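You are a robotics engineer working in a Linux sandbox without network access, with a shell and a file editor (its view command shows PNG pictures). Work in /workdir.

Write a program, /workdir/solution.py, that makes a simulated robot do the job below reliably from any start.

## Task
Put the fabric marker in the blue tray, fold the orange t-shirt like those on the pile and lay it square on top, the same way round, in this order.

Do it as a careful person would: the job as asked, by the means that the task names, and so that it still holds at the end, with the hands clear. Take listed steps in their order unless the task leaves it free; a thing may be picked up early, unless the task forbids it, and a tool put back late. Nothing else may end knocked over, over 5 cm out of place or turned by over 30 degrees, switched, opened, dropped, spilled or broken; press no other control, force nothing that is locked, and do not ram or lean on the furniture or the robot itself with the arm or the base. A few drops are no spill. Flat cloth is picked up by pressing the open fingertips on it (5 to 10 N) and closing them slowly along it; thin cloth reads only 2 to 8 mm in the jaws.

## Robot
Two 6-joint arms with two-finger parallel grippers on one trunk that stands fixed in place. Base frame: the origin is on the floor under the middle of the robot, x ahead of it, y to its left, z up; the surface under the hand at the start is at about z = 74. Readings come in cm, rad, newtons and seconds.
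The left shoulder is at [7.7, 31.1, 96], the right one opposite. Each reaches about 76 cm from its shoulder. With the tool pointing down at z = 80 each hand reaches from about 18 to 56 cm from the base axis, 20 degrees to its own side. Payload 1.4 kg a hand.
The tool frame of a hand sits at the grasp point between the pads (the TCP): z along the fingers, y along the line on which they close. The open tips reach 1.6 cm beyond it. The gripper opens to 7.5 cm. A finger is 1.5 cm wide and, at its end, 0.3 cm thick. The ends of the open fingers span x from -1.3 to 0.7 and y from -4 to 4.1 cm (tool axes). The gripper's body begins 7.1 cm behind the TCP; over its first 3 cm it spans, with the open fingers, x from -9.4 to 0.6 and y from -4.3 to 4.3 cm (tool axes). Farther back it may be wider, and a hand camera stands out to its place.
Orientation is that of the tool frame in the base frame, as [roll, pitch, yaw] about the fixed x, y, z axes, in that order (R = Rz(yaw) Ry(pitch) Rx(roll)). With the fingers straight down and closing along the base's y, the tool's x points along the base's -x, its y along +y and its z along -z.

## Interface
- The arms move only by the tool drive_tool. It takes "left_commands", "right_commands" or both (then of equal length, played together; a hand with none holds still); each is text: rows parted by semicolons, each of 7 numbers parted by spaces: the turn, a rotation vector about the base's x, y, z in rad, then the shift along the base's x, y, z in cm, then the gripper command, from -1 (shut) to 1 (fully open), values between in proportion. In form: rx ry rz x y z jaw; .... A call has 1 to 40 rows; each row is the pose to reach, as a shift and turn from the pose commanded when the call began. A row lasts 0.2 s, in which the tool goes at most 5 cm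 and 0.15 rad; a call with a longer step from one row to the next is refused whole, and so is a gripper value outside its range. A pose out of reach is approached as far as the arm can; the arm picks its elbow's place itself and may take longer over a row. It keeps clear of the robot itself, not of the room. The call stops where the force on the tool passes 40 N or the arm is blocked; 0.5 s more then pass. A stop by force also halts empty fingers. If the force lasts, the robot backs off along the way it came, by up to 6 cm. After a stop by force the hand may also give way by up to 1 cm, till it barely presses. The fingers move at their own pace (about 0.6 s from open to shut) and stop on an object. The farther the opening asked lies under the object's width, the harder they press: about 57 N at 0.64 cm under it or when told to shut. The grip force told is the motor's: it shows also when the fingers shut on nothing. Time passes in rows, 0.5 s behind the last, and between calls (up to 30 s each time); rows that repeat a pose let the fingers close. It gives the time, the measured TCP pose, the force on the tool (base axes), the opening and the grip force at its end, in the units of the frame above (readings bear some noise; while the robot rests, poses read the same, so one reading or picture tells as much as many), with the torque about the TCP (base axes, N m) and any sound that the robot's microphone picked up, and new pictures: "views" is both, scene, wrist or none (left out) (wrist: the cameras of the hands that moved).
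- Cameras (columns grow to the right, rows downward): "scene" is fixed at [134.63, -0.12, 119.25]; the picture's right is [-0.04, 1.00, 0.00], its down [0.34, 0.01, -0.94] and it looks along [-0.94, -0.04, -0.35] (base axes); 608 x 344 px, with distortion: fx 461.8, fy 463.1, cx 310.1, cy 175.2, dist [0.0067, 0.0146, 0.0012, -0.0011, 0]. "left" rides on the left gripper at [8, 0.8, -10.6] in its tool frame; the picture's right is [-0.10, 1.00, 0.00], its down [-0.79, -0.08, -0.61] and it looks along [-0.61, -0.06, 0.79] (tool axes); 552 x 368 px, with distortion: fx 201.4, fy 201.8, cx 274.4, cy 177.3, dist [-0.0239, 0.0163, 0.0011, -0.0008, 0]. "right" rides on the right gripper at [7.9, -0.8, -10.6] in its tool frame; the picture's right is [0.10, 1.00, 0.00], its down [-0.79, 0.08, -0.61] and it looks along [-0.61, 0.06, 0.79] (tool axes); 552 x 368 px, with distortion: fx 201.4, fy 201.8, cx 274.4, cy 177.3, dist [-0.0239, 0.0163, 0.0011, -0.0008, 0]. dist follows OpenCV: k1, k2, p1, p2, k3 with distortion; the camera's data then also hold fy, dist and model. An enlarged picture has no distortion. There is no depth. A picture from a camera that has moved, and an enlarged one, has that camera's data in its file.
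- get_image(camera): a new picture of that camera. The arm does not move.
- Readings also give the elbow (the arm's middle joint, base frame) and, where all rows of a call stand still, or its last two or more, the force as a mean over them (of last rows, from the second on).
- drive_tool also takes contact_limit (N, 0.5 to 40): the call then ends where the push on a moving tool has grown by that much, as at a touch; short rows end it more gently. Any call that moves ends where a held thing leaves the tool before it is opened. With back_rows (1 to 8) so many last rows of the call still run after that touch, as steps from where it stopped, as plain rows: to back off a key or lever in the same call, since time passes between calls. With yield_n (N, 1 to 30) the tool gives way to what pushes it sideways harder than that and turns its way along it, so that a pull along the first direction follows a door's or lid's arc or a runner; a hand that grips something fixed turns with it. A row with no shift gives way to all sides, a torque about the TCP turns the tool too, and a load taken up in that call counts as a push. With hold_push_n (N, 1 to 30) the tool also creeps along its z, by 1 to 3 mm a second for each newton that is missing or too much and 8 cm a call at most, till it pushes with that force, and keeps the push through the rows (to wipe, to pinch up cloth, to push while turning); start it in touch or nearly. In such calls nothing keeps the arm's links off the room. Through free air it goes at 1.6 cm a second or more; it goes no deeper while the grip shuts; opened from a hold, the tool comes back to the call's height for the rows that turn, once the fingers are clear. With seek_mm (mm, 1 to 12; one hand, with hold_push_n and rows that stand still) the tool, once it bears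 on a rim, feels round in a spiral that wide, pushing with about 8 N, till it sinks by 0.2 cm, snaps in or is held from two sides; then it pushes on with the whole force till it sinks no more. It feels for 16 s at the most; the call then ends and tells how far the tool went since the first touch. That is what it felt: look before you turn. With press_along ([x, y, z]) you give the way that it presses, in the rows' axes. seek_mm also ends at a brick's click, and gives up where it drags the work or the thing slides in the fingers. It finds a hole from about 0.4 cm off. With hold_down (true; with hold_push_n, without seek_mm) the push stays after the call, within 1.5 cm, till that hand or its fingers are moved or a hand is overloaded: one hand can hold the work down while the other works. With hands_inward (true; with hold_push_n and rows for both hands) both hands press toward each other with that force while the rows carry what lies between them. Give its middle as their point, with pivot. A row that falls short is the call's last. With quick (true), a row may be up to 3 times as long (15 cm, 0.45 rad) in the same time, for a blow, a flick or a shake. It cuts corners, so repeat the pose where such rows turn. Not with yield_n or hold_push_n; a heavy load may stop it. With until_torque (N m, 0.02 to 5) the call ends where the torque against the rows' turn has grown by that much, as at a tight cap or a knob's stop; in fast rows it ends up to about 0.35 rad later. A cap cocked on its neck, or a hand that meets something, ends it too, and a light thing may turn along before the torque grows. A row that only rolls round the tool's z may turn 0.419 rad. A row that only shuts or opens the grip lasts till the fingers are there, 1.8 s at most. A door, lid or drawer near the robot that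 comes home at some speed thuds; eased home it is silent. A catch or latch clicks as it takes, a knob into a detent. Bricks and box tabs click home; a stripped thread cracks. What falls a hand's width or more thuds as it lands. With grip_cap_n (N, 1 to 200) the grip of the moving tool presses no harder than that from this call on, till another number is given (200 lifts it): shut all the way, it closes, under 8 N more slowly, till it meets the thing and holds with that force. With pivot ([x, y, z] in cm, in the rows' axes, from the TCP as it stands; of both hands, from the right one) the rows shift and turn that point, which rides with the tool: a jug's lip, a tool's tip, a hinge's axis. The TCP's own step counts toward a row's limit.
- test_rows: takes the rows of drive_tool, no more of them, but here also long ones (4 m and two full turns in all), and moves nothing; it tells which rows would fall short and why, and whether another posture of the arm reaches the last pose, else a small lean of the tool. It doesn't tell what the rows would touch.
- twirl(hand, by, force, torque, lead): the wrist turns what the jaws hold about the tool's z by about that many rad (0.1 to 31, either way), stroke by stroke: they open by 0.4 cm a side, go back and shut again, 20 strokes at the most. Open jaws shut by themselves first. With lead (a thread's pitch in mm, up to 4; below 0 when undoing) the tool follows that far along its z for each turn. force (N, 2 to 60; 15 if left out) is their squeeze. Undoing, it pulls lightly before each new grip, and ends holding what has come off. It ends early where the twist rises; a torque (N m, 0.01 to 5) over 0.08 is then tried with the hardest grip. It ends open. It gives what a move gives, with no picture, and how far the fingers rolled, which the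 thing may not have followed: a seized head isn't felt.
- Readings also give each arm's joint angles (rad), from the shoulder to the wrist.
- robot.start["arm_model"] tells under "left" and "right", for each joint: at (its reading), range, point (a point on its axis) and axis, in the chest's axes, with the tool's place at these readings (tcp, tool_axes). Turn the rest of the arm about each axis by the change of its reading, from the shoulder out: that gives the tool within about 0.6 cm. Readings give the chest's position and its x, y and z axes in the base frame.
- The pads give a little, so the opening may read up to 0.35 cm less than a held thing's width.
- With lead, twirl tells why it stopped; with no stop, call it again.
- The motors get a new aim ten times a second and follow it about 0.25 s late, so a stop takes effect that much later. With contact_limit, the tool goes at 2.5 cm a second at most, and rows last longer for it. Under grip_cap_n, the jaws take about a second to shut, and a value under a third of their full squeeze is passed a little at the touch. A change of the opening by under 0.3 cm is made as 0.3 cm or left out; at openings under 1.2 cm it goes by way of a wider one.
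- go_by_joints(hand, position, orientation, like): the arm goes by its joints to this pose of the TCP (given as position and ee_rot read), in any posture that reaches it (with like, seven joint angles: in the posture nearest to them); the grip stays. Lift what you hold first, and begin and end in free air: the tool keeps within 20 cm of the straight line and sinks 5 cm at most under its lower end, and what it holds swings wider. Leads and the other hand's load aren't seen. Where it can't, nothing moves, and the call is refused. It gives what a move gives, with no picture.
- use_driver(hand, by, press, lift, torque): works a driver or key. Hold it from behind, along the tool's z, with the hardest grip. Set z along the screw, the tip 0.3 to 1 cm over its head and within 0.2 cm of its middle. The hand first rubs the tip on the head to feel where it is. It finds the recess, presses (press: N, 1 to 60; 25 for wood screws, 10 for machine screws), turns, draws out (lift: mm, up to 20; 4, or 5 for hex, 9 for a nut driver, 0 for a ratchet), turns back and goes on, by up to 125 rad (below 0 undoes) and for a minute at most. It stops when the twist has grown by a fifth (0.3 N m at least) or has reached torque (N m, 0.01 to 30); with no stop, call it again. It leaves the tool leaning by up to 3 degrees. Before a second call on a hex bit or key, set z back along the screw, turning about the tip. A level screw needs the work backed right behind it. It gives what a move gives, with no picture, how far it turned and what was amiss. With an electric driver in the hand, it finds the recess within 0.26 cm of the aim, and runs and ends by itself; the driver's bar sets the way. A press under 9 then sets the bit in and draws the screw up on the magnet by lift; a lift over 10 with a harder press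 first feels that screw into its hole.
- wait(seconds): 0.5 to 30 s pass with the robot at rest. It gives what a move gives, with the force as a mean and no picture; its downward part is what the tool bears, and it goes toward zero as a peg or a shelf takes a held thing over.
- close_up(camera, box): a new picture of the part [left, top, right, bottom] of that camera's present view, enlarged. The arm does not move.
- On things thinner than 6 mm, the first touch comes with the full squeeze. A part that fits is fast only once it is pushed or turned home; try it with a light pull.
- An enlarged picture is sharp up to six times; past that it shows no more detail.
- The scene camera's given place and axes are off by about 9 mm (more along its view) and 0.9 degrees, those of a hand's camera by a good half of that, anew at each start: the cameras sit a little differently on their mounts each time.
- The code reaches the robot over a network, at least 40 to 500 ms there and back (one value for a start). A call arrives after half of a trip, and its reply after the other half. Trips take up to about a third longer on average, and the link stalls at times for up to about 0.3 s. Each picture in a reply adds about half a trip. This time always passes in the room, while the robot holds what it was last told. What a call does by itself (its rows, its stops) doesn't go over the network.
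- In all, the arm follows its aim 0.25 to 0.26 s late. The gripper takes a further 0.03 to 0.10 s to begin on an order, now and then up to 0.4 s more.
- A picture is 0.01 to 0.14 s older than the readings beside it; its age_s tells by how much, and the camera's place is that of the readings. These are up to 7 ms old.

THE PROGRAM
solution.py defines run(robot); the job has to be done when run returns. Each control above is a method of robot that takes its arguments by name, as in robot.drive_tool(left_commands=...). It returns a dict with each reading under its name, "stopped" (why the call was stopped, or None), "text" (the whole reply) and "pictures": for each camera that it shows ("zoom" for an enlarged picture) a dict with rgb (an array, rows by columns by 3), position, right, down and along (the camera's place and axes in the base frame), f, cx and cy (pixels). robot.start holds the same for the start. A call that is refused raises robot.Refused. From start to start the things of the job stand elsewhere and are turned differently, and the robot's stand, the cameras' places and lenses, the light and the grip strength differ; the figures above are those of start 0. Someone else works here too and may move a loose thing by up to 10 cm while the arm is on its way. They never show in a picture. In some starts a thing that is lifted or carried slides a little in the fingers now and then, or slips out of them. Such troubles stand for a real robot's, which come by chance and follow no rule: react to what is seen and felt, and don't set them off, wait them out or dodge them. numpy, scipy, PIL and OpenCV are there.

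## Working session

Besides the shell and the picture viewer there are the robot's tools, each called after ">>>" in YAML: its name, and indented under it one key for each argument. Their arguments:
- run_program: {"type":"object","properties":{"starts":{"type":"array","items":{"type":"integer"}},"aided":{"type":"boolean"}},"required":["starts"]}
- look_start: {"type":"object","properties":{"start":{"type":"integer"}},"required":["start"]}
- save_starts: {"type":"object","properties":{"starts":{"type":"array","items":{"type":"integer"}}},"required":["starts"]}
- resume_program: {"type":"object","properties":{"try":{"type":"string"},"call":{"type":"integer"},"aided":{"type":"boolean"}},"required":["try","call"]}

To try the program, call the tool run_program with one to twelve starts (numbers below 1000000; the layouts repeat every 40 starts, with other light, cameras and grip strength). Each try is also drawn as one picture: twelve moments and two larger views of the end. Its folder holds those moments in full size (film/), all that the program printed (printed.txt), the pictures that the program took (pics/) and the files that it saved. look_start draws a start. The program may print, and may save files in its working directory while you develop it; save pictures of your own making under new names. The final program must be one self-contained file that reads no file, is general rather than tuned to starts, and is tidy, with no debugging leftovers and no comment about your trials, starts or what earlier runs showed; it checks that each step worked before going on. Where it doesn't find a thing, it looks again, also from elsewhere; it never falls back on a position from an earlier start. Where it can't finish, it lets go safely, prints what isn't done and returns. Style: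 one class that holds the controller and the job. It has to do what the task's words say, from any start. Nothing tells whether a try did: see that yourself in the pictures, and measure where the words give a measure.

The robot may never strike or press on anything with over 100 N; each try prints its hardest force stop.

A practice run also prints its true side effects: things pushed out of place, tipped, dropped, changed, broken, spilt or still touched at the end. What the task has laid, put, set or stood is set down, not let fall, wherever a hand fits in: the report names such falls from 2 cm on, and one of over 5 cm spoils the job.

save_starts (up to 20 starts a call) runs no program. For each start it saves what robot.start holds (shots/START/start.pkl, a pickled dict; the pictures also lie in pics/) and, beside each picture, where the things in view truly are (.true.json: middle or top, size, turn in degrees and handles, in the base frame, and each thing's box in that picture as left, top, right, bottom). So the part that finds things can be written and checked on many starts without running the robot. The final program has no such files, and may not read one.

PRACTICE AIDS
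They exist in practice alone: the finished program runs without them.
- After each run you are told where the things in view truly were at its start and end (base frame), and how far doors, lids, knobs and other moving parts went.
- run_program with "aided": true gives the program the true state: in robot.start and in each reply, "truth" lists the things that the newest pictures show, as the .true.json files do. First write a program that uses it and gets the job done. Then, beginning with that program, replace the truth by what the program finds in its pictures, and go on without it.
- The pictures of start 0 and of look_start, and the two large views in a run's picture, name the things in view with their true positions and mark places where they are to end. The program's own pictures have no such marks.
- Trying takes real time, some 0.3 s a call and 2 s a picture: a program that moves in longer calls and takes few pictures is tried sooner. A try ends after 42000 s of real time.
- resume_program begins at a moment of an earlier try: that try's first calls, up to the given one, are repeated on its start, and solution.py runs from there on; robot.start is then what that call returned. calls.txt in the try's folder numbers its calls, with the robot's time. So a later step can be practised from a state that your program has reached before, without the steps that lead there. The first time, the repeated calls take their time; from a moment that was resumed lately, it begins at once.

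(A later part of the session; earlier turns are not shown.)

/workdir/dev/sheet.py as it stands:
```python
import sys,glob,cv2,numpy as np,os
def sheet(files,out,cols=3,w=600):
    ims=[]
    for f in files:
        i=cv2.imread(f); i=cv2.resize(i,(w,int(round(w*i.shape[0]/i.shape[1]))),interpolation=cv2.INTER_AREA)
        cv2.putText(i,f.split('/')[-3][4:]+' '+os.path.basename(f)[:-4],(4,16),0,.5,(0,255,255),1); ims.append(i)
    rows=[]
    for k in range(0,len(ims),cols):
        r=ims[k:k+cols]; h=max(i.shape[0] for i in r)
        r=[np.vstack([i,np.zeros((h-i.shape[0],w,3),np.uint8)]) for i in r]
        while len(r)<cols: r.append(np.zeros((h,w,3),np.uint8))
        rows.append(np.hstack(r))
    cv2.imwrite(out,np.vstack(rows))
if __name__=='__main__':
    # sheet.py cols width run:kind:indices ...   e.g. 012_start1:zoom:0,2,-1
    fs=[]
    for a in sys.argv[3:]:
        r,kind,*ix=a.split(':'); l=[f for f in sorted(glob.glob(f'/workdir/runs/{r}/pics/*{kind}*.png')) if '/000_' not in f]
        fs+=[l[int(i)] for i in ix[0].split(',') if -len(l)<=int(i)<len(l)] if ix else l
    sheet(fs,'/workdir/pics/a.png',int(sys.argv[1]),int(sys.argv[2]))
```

>>> run_program:
  starts: [0,1,2,3,4,5,6,7,8,9,10,11]

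```text
start 0: the program ran to its end; ended at 140 s after 80 calls; force stops 0; side effects: none; picture: runs/015_start0/film.png
truly, at the start (base frame, cm): fabric marker middle [50.5, 30.7, 74.8], turned 8.0 degrees; blue tray top [63.6, -37.5, 74.4], turned -72.0 degrees; orange t-shirt middle [42.8, 1.0, 74.2], its own corners (two of the hem, then the upper outer ends) [[18.5, 16.0, 74.2], [20.9, -17.2, 74.2], [56.0, -23.3, 74.3], [52.5, 27.0, 74.3]], the middle of its top edge [63.1, 2.5, 74.2], 100% lying open; folded orange t-shirt middle [30.0, -32.4, 79.2], turned -89.0 degrees; folded orange t-shirt middle [30.1, -32.3, 77.1], turned -88.0 degrees; folded orange t-shirt middle [30.6, -33.0, 75.0], turned -90.0 degrees
truly, at the end (base frame, cm): fabric marker middle [63.1, -36.9, 75.2], turned -72.0 degrees; blue tray top [63.5, -37.6, 74.4], turned -72.0 degrees; orange t-shirt middle [42.8, 1.0, 74.2], its own corners (two of the hem, then the upper outer ends) [[18.5, 16.0, 74.2], [20.9, -17.2, 74.2], [56.0, -23.3, 74.3], [52.5, 27.0, 74.3]], the middle of its top edge [63.1, 2.5, 74.2], 100% lying open; folded orange t-shirt middle [30.0, -32.4, 79.2], turned -89.0 degrees; folded orange t-shirt middle [30.1, -32.3, 77.1], turned -88.0 degrees; folded orange t-shirt middle [30.6, -33.0, 75.0], turned -90.0 degrees

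start 1: the program ran to its end; ended at 97 s after 80 calls; force stops 0; side effects: none; picture: runs/015_start1/film.png
truly, at the start (base frame, cm): fabric marker middle [49.9, 38.8, 74.8], turned -33.0 degrees; blue tray top [62.7, -36.3, 74.4], turned -77.0 degrees; orange t-shirt middle [42.8, 1.0, 74.2], its own corners (two of the hem, then the upper outer ends) [[18.5, 16.0, 74.2], [20.9, -17.2, 74.2], [56.0, -23.3, 74.3], [52.5, 27.0, 74.3]], the middle of its top edge [63.1, 2.5, 74.2], 100% lying open; folded orange t-shirt middle [31.1, -35.8, 79.2], turned -91.0 degrees; folded orange t-shirt middle [31.0, -35.8, 77.1], turned -90.0 degrees; folded orange t-shirt middle [31.5, -36.6, 75.0], turned -93.0 degrees; blue tray middle [62.7, -36.3, 75.5], turned -77.0 degrees
truly, at the end (base frame, cm): fabric marker middle [49.9, 38.8, 74.8], turned -33.0 degrees; blue tray top [62.7, -36.3, 74.4], turned -77.0 degrees; orange t-shirt middle [42.8, 1.0, 74.2], its own corners (two of the hem, then the upper outer ends) [[18.5, 16.0, 74.2], [20.9, -17.2, 74.2], [56.0, -23.3, 74.3], [52.5, 27.0, 74.3]], the middle of its top edge [63.1, 2.5, 74.2], 100% lying open; folded orange t-shirt middle [31.1, -35.8, 79.2], turned -91.0 degrees; folded orange t-shirt middle [31.0, -35.8, 77.1], turned -90.0 degrees; folded orange t-shirt middle [31.5, -36.6, 75.0], turned -93.0 degrees

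start 2: the program ran to its end; ended at 97 s after 80 calls; force stops 0; side effects: none; picture: runs/015_start2/film.png
truly, at the start (base frame, cm): fabric marker middle [55.5, 35.6, 74.8], turned -27.0 degrees; blue tray top [64.5, -37.2, 74.4], turned -93.0 degrees; orange t-shirt middle [42.8, 1.0, 74.2], its own corners (two of the hem, then the upper outer ends) [[18.5, 16.0, 74.2], [20.9, -17.2, 74.2], [56.0, -23.3, 74.3], [52.5, 27.0, 74.3]], the middle of its top edge [63.1, 2.5, 74.2], 100% lying open; folded orange t-shirt middle [31.5, -37.2, 79.2], turned -84.0 degrees; folded orange t-shirt middle [31.6, -36.7, 77.1], turned -83.0 degrees; folded orange t-shirt middle [32.3, -37.3, 75.0], turned -85.0 degrees
truly, at the end (base frame, cm): fabric marker middle [55.5, 35.6, 74.8], turned -27.0 degrees; blue tray top [64.5, -37.2, 74.4], turned -93.0 degrees; orange t-shirt middle [42.8, 1.0, 74.2], its own corners (two of the hem, then the upper outer ends) [[18.5, 16.0, 74.2], [20.9, -17.2, 74.2], [56.0, -23.3, 74.3], [52.5, 27.0, 74.3]], the middle of its top edge [63.1, 2.5, 74.2], 100% lying open; folded orange t-shirt middle [31.5, -37.2, 79.2], turned -84.0 degrees; folded orange t-shirt middle [31.6, -36.7, 77.1], turned -83.0 degrees; folded orange t-shirt middle [32.3, -37.3, 75.0], turned -85.0 degrees

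start 3: the program ran to its end; ended at 118 s after 68 calls; force stops 0; side effects: none; picture: runs/015_start3/film.png
truly, at the start (base frame, cm): fabric marker middle [37.6, 32.4, 74.8], turned 11.0 degrees; blue tray top [60.4, -40.7, 74.4], turned -66.0 degrees; orange t-shirt middle [42.8, 1.0, 74.2], its own corners (two of the hem, then the upper outer ends) [[18.5, 16.0, 74.2], [20.9, -17.2, 74.2], [56.0, -23.3, 74.3], [52.5, 27.0, 74.3]], the middle of its top edge [63.1, 2.5, 74.2], 100% lying open; folded orange t-shirt middle [30.8, -32.2, 79.2], turned -92.0 degrees; folded orange t-shirt middle [30.7, -32.3, 77.1], turned -91.0 degrees; folded orange t-shirt middle [31.2, -33.1, 75.0], turned -93.0 degrees; blue tray middle [60.4, -40.7, 75.5], turned -66.0 degrees
truly, at the end (base frame, cm): fabric marker middle [60.8, -38.4, 75.2], turned -64.0 degrees; blue tray top [60.4, -40.6, 74.4], turned -66.0 degrees; orange t-shirt middle [42.8, 1.0, 74.2], its own corners (two of the hem, then the upper outer ends) [[18.5, 16.0, 74.2], [20.9, -17.2, 74.2], [56.0, -23.3, 74.3], [52.5, 27.0, 74.3]], the middle of its top edge [63.1, 2.5, 74.2], 100% lying open; folded orange t-shirt middle [30.8, -32.2, 79.2], turned -92.0 degrees; folded orange t-shirt middle [30.7, -32.3, 77.1], turned -91.0 degrees; folded orange t-shirt middle [31.2, -33.1, 75.0], turned -93.0 degrees

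start 4: the program ran to its end; ended at 84 s after 50 calls; force stops 0; side effects: none; picture: runs/015_start4/film.png
truly, at the start (base frame, cm): fabric marker middle [40.2, 27.3, 74.8], turned -10.0 degrees; blue tray top [61.3, -39.5, 74.4], turned -55.0 degrees; orange t-shirt middle [42.8, 1.0, 74.2], its own corners (two of the hem, then the upper outer ends) [[18.5, 16.0, 74.2], [20.9, -17.2, 74.2], [56.0, -23.3, 74.3], [52.5, 27.0, 74.3]], the middle of its top edge [63.1, 2.5, 74.2], 100% lying open; folded orange t-shirt middle [29.1, -36.6, 79.2], turned -90.0 degrees; folded orange t-shirt middle [29.2, -36.5, 77.1], turned -89.0 degrees; folded orange t-shirt middle [29.6, -37.3, 75.0], turned -91.0 degrees
truly, at the end (base frame, cm): fabric marker middle [60.3, -39.0, 75.2], turned -55.0 degrees; blue tray top [61.3, -39.5, 74.4], turned -55.0 degrees; orange t-shirt middle [42.8, 1.0, 74.2], its own corners (two of the hem, then the upper outer ends) [[18.5, 16.0, 74.2], [20.9, -17.2, 74.2], [56.0, -23.3, 74.3], [52.5, 27.0, 74.3]], the middle of its top edge [63.1, 2.5, 74.2], 100% lying open; folded orange t-shirt middle [29.1, -36.6, 79.2], turned -90.0 degrees; folded orange t-shirt middle [29.2, -36.5, 77.1], turned -89.0 degrees

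start 5: the program ran to its end; ended at 89 s after 50 calls; force stops 0; side effects: none; picture: runs/015_start5/film.png
truly, at the start (base frame, cm): fabric marker middle [56.3, 31.7, 74.8], turned 10.0 degrees; blue tray top [54.4, -35.8, 74.4], turned -96.0 degrees; orange t-shirt middle [42.8, 1.0, 74.2], its own corners (two of the hem, then the upper outer ends) [[18.5, 16.0, 74.2], [20.9, -17.2, 74.2], [56.0, -23.3, 74.3], [52.5, 27.0, 74.3]], the middle of its top edge [63.1, 2.5, 74.2], 100% lying open; folded orange t-shirt middle [31.1, -32.0, 79.2], turned -95.0 degrees; folded orange t-shirt middle [31.0, -32.2, 77.1], turned -94.0 degrees; folded orange t-shirt middle [31.5, -33.0, 75.0], turned -96.0 degrees
truly, at the end (base frame, cm): fabric marker middle [55.4, -35.6, 75.2], turned -90.0 degrees; blue tray top [54.4, -35.8, 74.4], turned -96.0 degrees; orange t-shirt middle [42.8, 1.0, 74.2], its own corners (two of the hem, then the upper outer ends) [[18.5, 16.0, 74.2], [20.9, -17.2, 74.2], [56.0, -23.3, 74.3], [52.5, 27.0, 74.3]], the middle of its top edge [63.1, 2.5, 74.2], 100% lying open; folded orange t-shirt middle [31.1, -32.0, 79.2], turned -95.0 degrees; folded orange t-shirt middle [31.0, -32.2, 77.1], turned -94.0 degrees; folded orange t-shirt middle [31.5, -33.0, 75.0], turned -96.0 degrees

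start 6: the program ran to its end; ended at 53 s after 31 calls; force stops 1, the hardest at 40 N; side effects: crew marker is still touched; picture: runs/015_start6/film.png
truly, at the start (base frame, cm): fabric marker middle [55.0, 37.9, 74.8], turned -49.0 degrees; blue tray top [57.6, -39.4, 74.4], turned -72.0 degrees; orange t-shirt middle [42.8, 1.0, 74.2], its own corners (two of the hem, then the upper outer ends) [[18.5, 16.0, 74.2], [20.9, -17.2, 74.2], [56.0, -23.3, 74.3], [52.5, 27.0, 74.3]], the middle of its top edge [63.1, 2.5, 74.2], 100% lying open; folded orange t-shirt middle [31.5, -35.1, 79.2], turned -85.0 degrees; folded orange t-shirt middle [31.6, -34.7, 77.1], turned -84.0 degrees; folded orange t-shirt middle [32.3, -35.4, 75.0], turned -87.0 degrees; blue tray middle [57.6, -39.4, 75.5], turned -72.0 degrees
truly, at the end (base frame, cm): fabric marker middle [26.1, 25.1, 74.8], turned 72.0 degrees; blue tray top [57.6, -39.4, 74.4], turned -72.0 degrees; orange t-shirt middle [42.8, 1.0, 74.2], its own corners (two of the hem, then the upper outer ends) [[18.5, 16.0, 74.2], [20.9, -17.2, 74.2], [56.0, -23.3, 74.3], [52.5, 27.0, 74.3]], the middle of its top edge [63.1, 2.5, 74.2], 100% lying open; folded orange t-shirt middle [31.5, -35.1, 79.2], turned -85.0 degrees; folded orange t-shirt middle [31.6, -34.7, 77.1], turned -84.0 degrees; folded orange t-shirt middle [32.3, -35.4, 75.0], turned -87.0 degrees; blue tray middle [57.6, -39.4, 75.5], turned -72.0 degrees

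start 7: the program ran to its end; ended at 105 s after 54 calls; force stops 1, the hardest at 40 N; side effects: crew tee is still touched; picture: runs/015_start7/film.png
truly, at the start (base frame, cm): fabric marker middle [61.0, 31.8, 74.8], turned -33.0 degrees; blue tray top [53.6, -39.7, 74.4], turned -76.0 degrees; orange t-shirt middle [42.8, 1.0, 74.2], its own corners (two of the hem, then the upper outer ends) [[18.5, 16.0, 74.2], [20.9, -17.2, 74.2], [56.0, -23.3, 74.3], [52.5, 27.0, 74.3]], the middle of its top edge [63.1, 2.5, 74.2], 100% lying open; folded orange t-shirt middle [30.1, -36.8, 79.2], turned -92.0 degrees; folded orange t-shirt middle [30.0, -36.9, 77.1], turned -91.0 degrees; folded orange t-shirt middle [30.5, -37.7, 75.0], turned -94.0 degrees; blue tray middle [53.6, -39.7, 75.5], turned -76.0 degrees
truly, at the end (base frame, cm): fabric marker middle [54.7, -38.7, 75.2], turned -89.0 degrees; blue tray top [53.8, -39.8, 74.4], turned -76.0 degrees; orange t-shirt middle [42.8, 1.1, 74.2], its own corners (two of the hem, then the upper outer ends) [[18.5, 16.0, 74.2], [20.9, -17.2, 74.2], [56.1, -23.3, 74.3], [52.5, 27.0, 74.3]], the middle of its top edge [62.9, 2.6, 74.2], 100% lying open

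start 8: the program ran to its end; ended at 100 s after 80 calls; force stops 0; side effects: none; picture: runs/015_start8/film.png
truly, at the start (base frame, cm): fabric marker middle [53.9, 35.7, 74.8], turned -42.0 degrees; blue tray top [55.3, -37.1, 74.4], turned -104.0 degrees; orange t-shirt middle [42.8, 1.0, 74.2], its own corners (two of the hem, then the upper outer ends) [[18.5, 16.0, 74.2], [20.9, -17.2, 74.2], [56.0, -23.3, 74.3], [52.5, 27.0, 74.3]], the middle of its top edge [63.1, 2.5, 74.2], 100% lying open; folded orange t-shirt middle [30.1, -33.3, 79.2], turned -87.0 degrees; folded orange t-shirt middle [30.2, -33.0, 77.1], turned -86.0 degrees; folded orange t-shirt middle [30.9, -33.8, 75.0], turned -89.0 degrees; blue tray middle [55.3, -37.1, 75.5], turned -104.0 degrees
truly, at the end (base frame, cm): fabric marker middle [53.9, 35.7, 74.8], turned -42.0 degrees; blue tray top [55.3, -37.1, 74.4], turned -104.0 degrees; orange t-shirt middle [42.8, 1.0, 74.2], its own corners (two of the hem, then the upper outer ends) [[18.5, 16.0, 74.2], [20.9, -17.2, 74.2], [56.0, -23.3, 74.3], [52.5, 27.0, 74.3]], the middle of its top edge [63.1, 2.5, 74.2], 100% lying open; folded orange t-shirt middle [30.1, -33.3, 79.2], turned -87.0 degrees; folded orange t-shirt middle [30.2, -33.0, 77.1], turned -86.0 degrees; folded orange t-shirt middle [30.9, -33.8, 75.0], turned -89.0 degrees; blue tray middle [55.3, -37.1, 75.5], turned -104.0 degrees

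start 9: the program ran to its end; ended at 154 s after 79 calls; force stops 0; side effects: none; picture: runs/015_start9/film.png
truly, at the start (base frame, cm): fabric marker middle [50.4, 38.8, 74.8], turned 4.0 degrees; blue tray top [59.5, -38.0, 74.4], turned -80.0 degrees; orange t-shirt middle [42.8, 1.0, 74.2], its own corners (two of the hem, then the upper outer ends) [[18.5, 16.0, 74.2], [20.9, -17.2, 74.2], [56.0, -23.3, 74.3], [52.5, 27.0, 74.3]], the middle of its top edge [63.1, 2.5, 74.2], 100% lying open; folded orange t-shirt middle [31.0, -32.7, 79.2], turned -87.0 degrees; folded orange t-shirt middle [31.1, -32.4, 77.1], turned -85.0 degrees; folded orange t-shirt middle [31.8, -33.1, 75.0], turned -88.0 degrees; blue tray middle [59.5, -38.0, 75.5], turned -80.0 degrees
truly, at the end (base frame, cm): fabric marker middle [58.3, -37.4, 75.2], turned -81.0 degrees; blue tray top [59.1, -38.1, 74.4], turned -81.0 degrees; orange t-shirt middle [29.0, -34.9, 80.4], its own corners (two of the hem, then the upper outer ends) [[37.8, -28.5, 81.0], [33.8, -41.5, 80.4], [35.3, -44.0, 74.4], [36.2, -34.1, 80.9]], the middle of its top edge [40.9, -34.7, 80.4], 37% lying open; folded orange t-shirt middle [31.0, -32.7, 79.2], turned -87.0 degrees; folded orange t-shirt middle [31.1, -32.4, 77.1], turned -85.0 degrees; folded orange t-shirt middle [31.8, -33.1, 75.0], turned -88.0 degrees; blue tray middle [59.1, -38.1, 75.5], turned -81.0 degrees

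start 10: the program ran to its end; ended at 144 s after 80 calls; force stops 0; side effects: none; picture: runs/015_start10/film.png
truly, at the start (base frame, cm): fabric marker middle [48.8, 39.6, 74.8], turned 10.0 degrees; blue tray top [57.0, -36.5, 74.4], turned -124.0 degrees; orange t-shirt middle [42.8, 1.0, 74.2], its own corners (two of the hem, then the upper outer ends) [[18.5, 16.0, 74.2], [20.9, -17.2, 74.2], [56.0, -23.3, 74.3], [52.5, 27.0, 74.3]], the middle of its top edge [63.1, 2.5, 74.2], 100% lying open; folded orange t-shirt middle [30.6, -34.4, 79.2], turned -95.0 degrees; folded orange t-shirt middle [30.5, -34.7, 77.1], turned -94.0 degrees; folded orange t-shirt middle [31.0, -35.5, 75.0], turned -97.0 degrees; blue tray middle [57.0, -36.5, 75.5], turned -124.0 degrees
truly, at the end (base frame, cm): fabric marker middle [56.6, -37.2, 75.2], turned 55.0 degrees; blue tray top [57.0, -36.5, 74.4], turned -124.0 degrees; orange t-shirt middle [42.8, 1.0, 74.2], its own corners (two of the hem, then the upper outer ends) [[18.5, 16.0, 74.2], [20.9, -17.2, 74.2], [56.0, -23.3, 74.3], [52.5, 27.0, 74.3]], the middle of its top edge [63.1, 2.5, 74.2], 100% lying open; folded orange t-shirt middle [30.6, -34.4, 79.2], turned -95.0 degrees; folded orange t-shirt middle [30.5, -34.7, 77.1], turned -94.0 degrees; folded orange t-shirt middle [31.0, -35.5, 75.0], turned -97.0 degrees

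start 11: the program ran to its end; ended at 98 s after 46 calls; force stops 0; side effects: none; picture: runs/015_start11/film.png
truly, at the start (base frame, cm): fabric marker middle [40.9, 34.7, 74.8], turned -9.0 degrees; blue tray top [52.5, -34.7, 74.4], turned -92.0 degrees; orange t-shirt middle [42.8, 1.0, 74.2], its own corners (two of the hem, then the upper outer ends) [[18.5, 16.0, 74.2], [20.9, -17.2, 74.2], [56.0, -23.3, 74.3], [52.5, 27.0, 74.3]], the middle of its top edge [63.1, 2.5, 74.2], 100% lying open; folded orange t-shirt middle [31.5, -32.6, 79.2], turned -95.0 degrees; folded orange t-shirt middle [31.4, -33.0, 77.1], turned -94.0 degrees; folded orange t-shirt middle [31.9, -33.8, 75.0], turned -97.0 degrees; blue tray middle [52.5, -34.7, 75.5], turned -92.0 degrees
truly, at the end (base frame, cm): fabric marker middle [52.3, -35.0, 75.2], turned -91.0 degrees; blue tray top [52.5, -34.7, 74.4], turned -92.0 degrees; orange t-shirt middle [42.8, 1.0, 74.2], its own corners (two of the hem, then the upper outer ends) [[18.5, 16.0, 74.2], [20.9, -17.2, 74.2], [56.0, -23.3, 74.3], [52.5, 27.0, 74.3]], the middle of its top edge [63.1, 2.5, 74.2], 100% lying open; folded orange t-shirt middle [31.5, -32.6, 79.2], turned -95.0 degrees; folded orange t-shirt middle [31.4, -33.0, 77.1], turned -94.0 degrees; folded orange t-shirt middle [31.9, -33.8, 75.0], turned -97.0 degrees
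```

```bash
cd /workdir; for k in 0 1 3 4 5 6 7 11; do echo "== $k"; grep -v '^  File\|^    ' runs/015_start$k/out.txt | tail -n 7 | cut -c1-330; done
```

```text
== 0
tour:566 t=122.5 real=407 | l [50.2 32. 99.2] d[0.2 0. 0.2] a10 w7.49 Fz1 | r [ 53. -34. 99.3] d[ 0. -0. 0.3] a7 w7.46 Fz-3
tour:566 t=127.5 real=420 | l [47.1 13.9 99. ] d[ 0.1 -0.1 0. ] a10 w7.49 Fz0 | r [ 45.9 -15.9 98.9] d[-0.1 0.1 -0.1] a7 w7.46 Fz-2
tour:566 t=132.9 real=434 | l [35. 14.1 97.8] d[-0. 0.1 -0.2] a3 w7.49 Fz-0 | r [ 34. -20. 98.1] d[-0. 0. 0.1] a3 w7.46 Fz0
rest:560 t=137.4 real=446 | l [26.9 45. 98.9] d[-0.1 -0. -0.1] a0 w7.49 Fz-1 | r [ 26.8 -45.2 99.2] d[-0.2 -0.2 0.2] a1 w7.46 Fz-0
Traceback (most recent call last):
<run_path>.Failed: the tray was not found

== 1
pick_marker:835 t=92.2 real=298 | l [49.4 39.8 82.5] d[-0.1 0.2 0.2] a0 w7.49 Fz0
rise:886 t=94.2 real=304 | l [49.4 39.4 92.1] d[-0.1 -0.2 -0.3] a1 w7.49 Fz-2
rise:888 t=97.0 real=312 | l [26.7 45.1 99. ] d[-0.3 0.1 -0. ] a1 w7.49 Fz1
  > tray {'middle': [62.18, -35.76, 74.4], 'angle': 1.79, 'length': 18.29, 'width': 9.2}
Traceback (most recent call last):
<run_path>.Failed: the marker did not get into the tray

== 3
  > tray {'middle': [61.34, -40.96, 74.4], 'angle': 1.96, 'length': 17.96, 'width': 9.27}
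  > marker {'middle': [61.52, -38.73, 74.0], 'angle': 1.95, 'score': 0.87}
fold_sides:964 t=116.8 real=373 | l [59.6 11.6 83.9] d[0. 0. 0.] a0 w7.50 Fz-0 | r [24.8 5.9 87. ] d[0. 0. 0.] a0 w7.50 Fz-1 STOP t: 116.8 / left_position: [58.01, 12.68, 84.09] / left_ee_rot: [3.068, 0.358, 3.124] / left_force: [4.0, -2.2, -0.4] / left_torque: [-0.01, 0.07, 0.0] / left_grip_width: 7.5 / left_grasp_force: 0.0 / 
fold_sides:964 t=117.8 real=375 | l [59.9 11.5 84.1] d[0. 0. 0.] a0 w7.50 Fz0 | r [24.8 5.9 87. ] d[0. 0. 0.] a0 w7.50 Fz-0 STOP t: 117.8 / left_position: [58.31, 12.58, 84.23] / left_ee_rot: [3.072, 0.37, 3.126] / left_force: [3.6, -1.5, 0.2] / left_torque: [0.0, 0.04, -0.03] / left_grip_width: 7.5 / left_grasp_force: 0.0 / lef
elf.fold_sides()
<run_path>.Failed: an arm did not get through (out of reach)

== 4
  > tray {'middle': [61.07, -40.15, 74.4], 'angle': 2.17, 'length': 19.05, 'width': 9.04}
  > marker {'middle': [60.73, -39.74, 74.4], 'angle': 2.13, 'score': 0.88}
fold_sides:964 t=83.3 real=313 | l [59.4 11.4 85.8] d[0. 0. 0.] a0 w7.46 Fz1 | r [23.4 6.2 86.2] d[0. 0. 0.] a0 w7.50 Fz-1 STOP t: 83.3 / left_position: [58.65, 11.44, 86.89] / left_ee_rot: [3.091, 0.426, -3.119] / left_force: [-2.7, 1.1, 1.0] / left_torque: [0.02, -0.01, -0.03] / left_grip_width: 7.46 / left_grasp_force: 0.1 / 
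fold_sides:964 t=84.2 real=316 | l [59.4 11.4 85.8] d[0. 0. 0.] a0 w7.46 Fz1 | r [23.4 6.3 86.3] d[0. 0. 0.] a0 w7.50 Fz1 STOP t: 84.2 / left_position: [58.65, 11.43, 86.89] / left_ee_rot: [3.091, 0.426, -3.119] / left_force: [-2.8, 1.5, 0.7] / left_torque: [0.0, 0.02, 0.01] / left_grip_width: 7.46 / left_grasp_force: 0.0 / left
elf.fold_sides()
<run_path>.Failed: an arm did not get through (out of reach)

== 5
  > tray {'middle': [53.46, -35.58, 74.4], 'angle': 1.57, 'length': 18.9, 'width': 7.32}
  > marker {'middle': [55.79, -35.91, 74.4], 'angle': 1.53, 'score': 0.9}
fold_sides:964 t=87.8 real=314 | l [59.5 11.6 83.4] d[0. 0. 0.] a0 w7.46 Fz1 | r [23.4 6.6 86.1] d[0. 0. 0.] a0 w7.50 Fz-0 STOP t: 87.8 / left_position: [58.74, 11.31, 84.92] / left_ee_rot: [3.142, 0.412, -3.052] / left_force: [3.0, -1.7, 0.8] / left_torque: [0.01, 0.02, -0.02] / left_grip_width: 7.46 / left_grasp_force: 0.1 / l
fold_sides:964 t=89.0 real=317 | l [59.6 11.9 83.5] d[0. 0. 0.] a0 w7.46 Fz1 | r [23.6 7.7 84.7] d[0. 0. 0.] a0 w7.50 Fz-0 STOP t: 89.0 / left_position: [58.85, 11.63, 85.1] / left_ee_rot: [-3.142, 0.41, -3.046] / left_force: [1.3, -0.7, 0.6] / left_torque: [0.02, 0.01, 0.03] / left_grip_width: 7.46 / left_grasp_force: 0.1 / lef
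ft=[(grips["left"][0] + UP * 14, grips["left"][1], OPEN), (grips["left"][0] + UP * 9, None, None)],
<run_path>.Failed: an arm did not get through (stopped in row 3 (left hand): the arm was blocked (arm near the other arm); the commanded pose is now the measured one)

== 6
pick_marker:847 t=42.6 real=162 | l [54. 38.5 74.4] d[-0. 0.2 0.1] a0 w1.46 Fz1
pick_marker:850 t=43.9 real=167 | l [53.7 38.5 77.8] d[-0.2 0.2 -0.7] a1 w1.46 Fz-1
  > hold left [1.24 0.   0.  ]
carry_marker:871 t=50.6 real=194 | l [24.8 25. 78.5] d[-0.2 -0. -0. ] a0 w1.46 Fz-2
set_marker_down:878 t=52.5 real=204 | l [24.9 25. 74.6] d[0. 0. 0.] a0 w1.46 Fz-0 STOP t: 52.5 / left_position: [26.18, 24.97, 75.85] / left_ee_rot: [-3.094, -0.028, -1.869] / left_force: [-0.2, -0.3, -0.2] / left_torque: [-0.06, 0.0, 0.03] / left_grip_width: 1.46 / left_grasp_force: 56.1 / left_joint angles: [0.007, 0.236, 0.0,
<run_path>.Failed: an arm did not get through (stopped in row 6 (left hand): the force on the tool passed its limit at 40 N (the readings are from after the stop); the commanded pose is now the measured one)

== 7
  > marker {'middle': [53.8, -39.9, 74.4], 'angle': 1.65, 'score': 0.9}
fold_sides:964 t=99.5 real=322 | l [57.9 11.3 83.2] d[-0.4 0. -0.2] a1 w7.50 Fz0 | r [21.6 8.6 83.1] d[ 0.5 0.1 -0.4] a1 w7.50 Fz-1
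pinch:927 t=103.0 real=333 | l [58. 11.2 76.2] d[-0.2 -0.1 -0. ] a0 w3.16 Fz1 | r [19. 8.5 75.9] d[ 0. 0.1 -0.4] a1 w3.16 Fz0
pinch:930 t=104.4 real=345 | l [57.7 11.6 74.9] d[0. 0. 0.] a0 w3.16 Fz1 | r [19. 8.2 75.1] d[0. 0. 0.] a0 w3.16 Fz1 STOP t: 104.4 / left_position: [58.44, 10.69, 76.81] / left_ee_rot: [-3.112, 0.459, -3.075] / left_force: [0.9, -1.6, 1.2] / left_torque: [0.04, 0.02, 0.03] / left_grip_width: 3.16 / left_grasp_force: 0.2 / left_j
 self.fold_sides()
<run_path>.Failed: an arm did not get through (stopped in row 2 (left hand): the force on the tool passed its limit at 40 N (the readings are from after the stop); the commanded pose is now the measured one)

== 11
  > tray {'middle': [52.53, -34.73, 74.4], 'angle': 1.55, 'length': 18.03, 'width': 9.01}
  > marker {'middle': [52.09, -35.13, 74.4], 'angle': 1.5, 'score': 0.9}
fold_sides:964 t=95.9 real=334 | l [59. 11.9 86.7] d[0. 0. 0.] a0 w7.45 Fz0 | r [24.3 3.6 89.1] d[0. 0. 0.] a0 w7.45 Fz-0 STOP t: 95.9 / left_position: [58.57, 11.83, 87.83] / left_ee_rot: [-3.112, 0.395, -3.086] / left_force: [1.8, 0.1, 0.3] / left_torque: [0.02, 0.01, 0.0] / left_grip_width: 7.45 / left_grasp_force: 0.1 / left
fold_sides:964 t=97.7 real=340 | l [58.9 12.2 85.7] d[0. 0. 0.] a0 w7.45 Fz0 | r [23.7 5.6 87.6] d[0. 0. 0.] a0 w7.45 Fz-0 STOP t: 97.7 / left_position: [58.5, 12.05, 86.82] / left_ee_rot: [-3.122, 0.386, -3.086] / left_force: [0.6, -0.2, 0.2] / left_torque: [-0.01, -0.01, 0.03] / left_grip_width: 7.45 / left_grasp_force: 0.1 / 
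ft=[(grips["left"][0] + UP * 14, grips["left"][1], OPEN), (grips["left"][0] + UP * 9, None, None)],
<run_path>.Failed: an arm did not get through (stopped in row 4 (left hand): the arm was blocked (arm near the other arm); the commanded pose is now the measured one)
```

```bash
cd /workdir && grep -h STOP runs/015_start{3,4}/out.txt | cut -c700-1300 | head -4; echo; sed -n '9,16p' runs/015_start1/out.txt | cut -c1-200; echo; tail -n 4 runs/015_start10/out.txt | cut -c1-200;  grep -n 'tray\|marker {' runs/015_start10/out.txt | cut -c1-200; echo; sed -n '/fold_sides/,$p' runs/015_start9/out.txt | cut -c1-230
python3 dev/sheet.py 4 480 015_start1:left:5,7 015_start2:left:5 015_start8:left:5 015_start0:zoom:4,5,6 015_start10:zoom:5
```

```text
 hand out of reach, approached as far as the arm can: row 1 (row 1: the arm would meet the robot's body; short by 0.9 cm and 0.017 rad) / right joints allow a turn about the tool's z of: [2.094, -0.524] / chest position: [-0.0, -0.0, 96.0] / chest axes: [[1.0, 0.0, 0.0], [0.0, 1.0, 0.0], [0.0, 0.0, 1.0]]
] / right_elbow: [19.9, -12.4, 112.7] / right hand out of reach, approached as far as the arm can: row 15 (row 15: the arm would meet the other arm; short by 1.5 cm and 0.017 rad) / left joints allow a turn about the tool's z of: [0.0, -1.745] / right joints allow a turn about the tool's z of: [1.222, 0.0] / chest position: [-0.0, -0.0, 96.0] / chest axes: [[1.0, 0.0, 0.
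.01, -0.01, 0.02] / right_grip_width: 7.5 / right_grasp_force: 0.0 / right_joint angles: [0.904, 0.888, 0.0, 1.051, 1.428, 1.299, 0.798] / right_elbow: [19.89, -12.31, 112.71] / right hand out of reach, approached as far as the arm can: row 1 (row 1: the arm would meet the other arm; short by 1.5 cm and 0.017 rad) / left joints allow a turn about the tool's z of: [0
 [0.0, -0.07, 0.04] / right_grip_width: 7.5 / right_grasp_force: 0.0 / right_joint angles: [0.902, 0.925, 0.0, 1.035, 1.429, 1.258, 0.81] / right_elbow: [20.3, -11.89, 111.91] / left joints allow a turn about the tool's z of: [0.0, -1.571] / right joints allow a turn about the tool's z of: [1.222, 0.0] / chest position: [-0.0, -0.01, 96.02] / chest axes: [[1.0, 0.0, 0.

  > tray {'middle': [62.2, -35.76, 74.4], 'angle': 1.8, 'length': 18.29, 'width': 9.19}
  > marker {'middle': [49.41, 39.52, 74.0], 'angle': 2.55, 'score': 0.64}
  > hold right None
  > hold left [-0.59  0.    0.  ]
pick_marker:835 t=27.3 real=98 | l [49.4 39.5 82.6] d[-0. -0. 0.3] a0 w7.49 Fz1
rise:886 t=29.3 real=105 | l [49.6 39.6 92.5] d[0.1 0.1 0.2] a1 w7.49 Fz-1
rise:888 t=32.2 real=113 | l [26.7 45. 98.5] d[-0.3 0. -0.5] a0 w7.49 Fz1
  > tray {'middle': [62.19, -35.76, 74.4], 'angle': 1.8, 'length': 18.28, 'width': 9.22}

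  File "solution.py", line 294, in must_move
    raise Failed(f"an arm did not get through ({self.last['stopped'] or 'out of reach'})")
<run_path>.Failed: an arm did not get through (out of reach)

9:  > tray {'middle': [56.73, -36.84, 74.4], 'angle': 0.98, 'length': 17.88, 'width': 9.06}
10:  > marker {'middle': [48.08, 39.48, 74.0], 'angle': 3.33, 'score': 0.77}
23:  > tray {'middle': [56.75, -36.75, 74.4], 'angle': 0.98, 'length': 17.86, 'width': 9.13}
24:  > marker {'middle': [24.72, 25.07, 74.0], 'angle': 4.38, 'score': 0.87}
47:  > tray {'middle': [56.76, -36.67, 74.4], 'angle': 0.98, 'length': 17.85, 'width': 9.06}
48:  > marker {'middle': [56.45, -36.59, 74.0], 'angle': 4.17, 'score': 0.85}

fold_sides:964 t=83.3 real=305 | l [59.6 12.4 82.6] d[-0.4 0.1 -0.9] a1 w7.46 Fz1 | r [22.8 9. 83.6] d[-0.2 -0.5 0.1] a5 w7.46 Fz0
pinch:927 t=86.0 real=315 | l [59.9 12.1 76.4] d[-0.1 -0.2 0.2] a0 w3.18 Fz0 | r [21.2 9.2 76.3] d[ 0.2 -0.2 0. ] a0 w3.22 Fz2
pinch:930 t=89.8 real=394 | l [59.1 12.4 74.3] d[-0.9 0.1 0.2] a2 w0.28 Fz12 | r [21. 9.7 75.1] d[0. 0.3 1. ] a1 w0.32 Fz13
pinch:932 t=91.0 real=426 | l [59.4 12.5 75.3] d[-0.6 0.2 0.2] a1 w0.28 Fz0 | r [20.8 9.5 75.4] d[-0.2 0.1 0.3] a1 w0.32 Fz1
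fold_sides:974 t=92.1 real=465 | l [59.2 12.4 77.8] d[-0.8 0.1 -1.3] a2 w0.28 Fz-2 | r [21.2 6.9 78.2] d[ 0. 0. -0.4] a1 w0.32 Fz-1
fold_sides:989 t=95.8 real=578 | l [ 53. 21.4 110.3] d[-0.5 -0.4 -0.3] a19 w0.28 Fz2 | r [ 24. -3.2 110.7] d[0.6 0.4 0.2] a36 w0.28 Fz-2
fold_sides:991 t=99.2 real=648 | l [64.8 7.5 93.8] d[-0.8 -0. -0.5] a26 w0.28 Fz-2 | r [ 35.7 -17.5 94.1] d[ 0.2 0.4 -0.1] a4 w0.28 Fz-1
fold_sides:992 t=103.0 real=730 | l [51.8 23.3 74.8] d[-0.2 -0.4 -0.5] a1 w0.28 Fz2 | r [22.2 -1.1 75.5] d[0.4 0.6 0.2] a2 w0.28 Fz1
let_go:950 t=105.0 real=757 | l [51.1 24.6 84.2] d[ 0.1 -0.2 -0.1] a0 w2.48 Fz-0 | r [20.9 -0.5 84.1] d[ 0.1 0.1 -0.2] a0 w2.48 Fz-1
look_at_strip:1013 t=108.5 real=764 | l [30.5 15.8 96.1] d[0.1 0.1 0.1] a0 w7.49 Fz0 | r [ 52.3 -10.4 96.3] d[ 0.1 -0.1 0.3] a15 w7.49 Fz1
  > shirt {'hem': [27.28, -9.6, 74.45], 'angle': 0.73, 'length': 43.77, 'width': 21.72, 'likeness': 0.8500000238418579, 'off_middle': -0.25}
  > edges [(2, -10.5, 10.8), (10, -10.7, 10.3), (21, -10.9, 10.7), (30, -10.7, 10.7), (38, -10.2, 10.3)]
fold_onto_pile:1033 t=112.2 real=777 | l [37.2 11.1 82.7] d[-0.1 0.1 -0.2] a0 w4.79 Fz0 | r [49.1 -2.4 83.1] d[ 0. -0.2 0.2] a12 w4.83 Fz1
pinch:927 t=113.6 real=783 | l [38.6 9.6 76.5] d[-0. 0.1 -0.2] a0 w4.79 Fz2 | r [47.6 -0.7 76.9] d[-0.1 0. 0.2] a7 w4.83 Fz0
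pinch:930 t=121.4 real=990 | l [38.3 9.6 74.7] d[-0.4 0.1 0.2] a1 w0.53 Fz15 | r [47.2 -1.3 74.8] d[-0.5 -0.6 0.2] a5 w0.35 Fz13
pinch:932 t=122.6 real=1024 | l [38.7 9.5 75.4] d[ 0. -0. -0.1] a0 w0.53 Fz-2 | r [47.5 -1. 75.4] d[-0.2 -0.2 -0.1] a6 w0.35 Fz-1
fold_onto_pile:1038 t=125.6 real=1099 | l [38.8 9.6 99.2] d[ 0.1 0.2 -0.1] a1 w0.53 Fz-2 | r [47.4 -0.8 97.5] d[-0.2 -0.2 -1.8] a25 w0.32 Fz-1
fold_onto_pile:1042 t=130.0 real=1209 | l [ 44.7 -24.9 102.9] d[-0. 0.3 -0.2] a24 w0.53 Fz-2 | r [ 45.1 -38.4 102.4] d[-0.7 0. -0.6] a26 w0.32 Fz0
fold_onto_pile:1044 t=134.0 real=1329 | l [ 22.1 -27.3 82.4] d[0. 0. 0.] a0 w0.53 Fz2 | r [ 19.8 -40.1 82.5] d[0. 0. 0.] a0 w0.32 Fz1 STOP t: 134.0 / left_position: [20.1, -28.48, 84.59] / left_ee_rot: [3.079, 0.756, 1.653] / left
let_go:950 t=136.3 real=1390 | l [ 21.5 -26.6 89.9] d[-1.2 0.6 -1.4] a3 w2.20 Fz-1 | r [ 19.2 -40. 91.3] d[-1.1 0.1 -0.2] a16 w2.20 Fz-0
look_at_pile:1051 t=141.3 real=1404 | l [25.5 45.3 98. ] d[-1.5 0.3 -1. ] a3 w7.49 Fz-2 | r [ 28. -38.8 98.6] d[-0.4 0.2 -0.4] a2 w7.49 Fz-0
look_at_pile:1056 t=142.8 real=1409 | r [ 30.7 -29.6 102.5] d[-0.5 0.3 -0.5] a13 w7.49 Fz-1
look_at_pile:1056 t=146.7 real=1423 | r [ 38.8 -32.2 102.6] d[-0.6 0.1 -0.4] a26 w7.49 Fz-2
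look_at_pile:1056 t=150.6 real=1433 | r [ 31.1 -35.9 102.7] d[-0.6 0.1 -0.3] a19 w7.49 Fz1
look_at_pile:1058 t=153.9 real=1441 | r [ 26.4 -44.9 102.6] d[-0.6 0.1 -0.4] a13 w7.49 Fz0
```

View /workdir/pics/a.png

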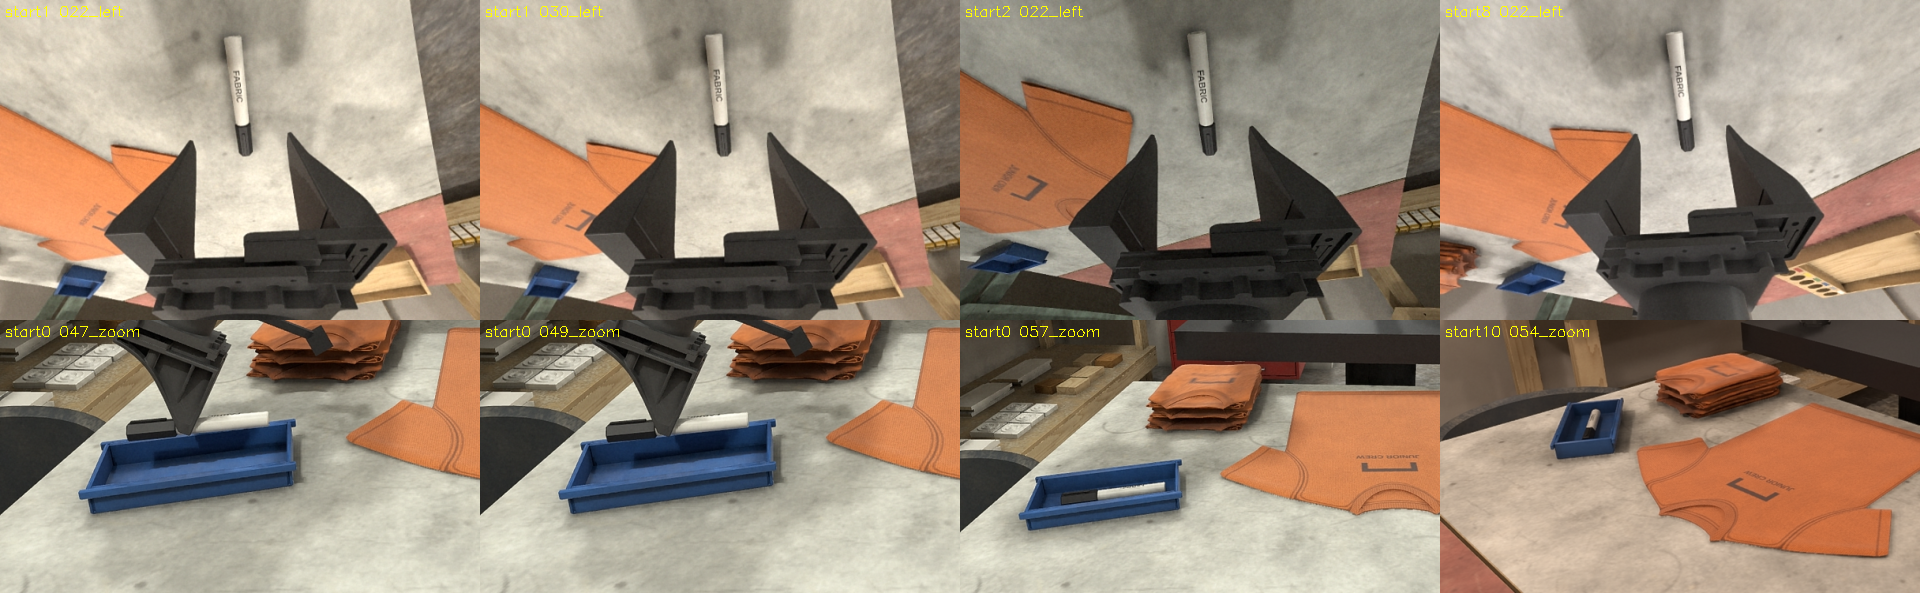

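```bash
cd /workdir && python3 dev/sheet.py 4 480 015_start9:zoom:-6,-5,-4,-3,-2,-1 015_start9:right:-3,-1; python3 - <<'E'
import cv2,numpy as np
for k in (1,2,8):
    i=cv2.imread(f'/workdir/runs/015_start{k}/pics/022_left.png').astype(float); w=np.median(i[20:150,100:450].reshape(-1,3),0); t=cv2.blur(i/w,(3,3)).max(2)[145:178,255:300]
    print(k,w,np.percentile(t[t<.7],[10,50,75,90]).round(2))
E
```

```text
1 [175. 193. 202.] [0.3  0.43 0.46 0.54]
2 [127. 138. 142.] [0.26 0.44 0.47 0.52]
8 [172. 183. 190.] [0.32 0.41 0.44 0.55]
```

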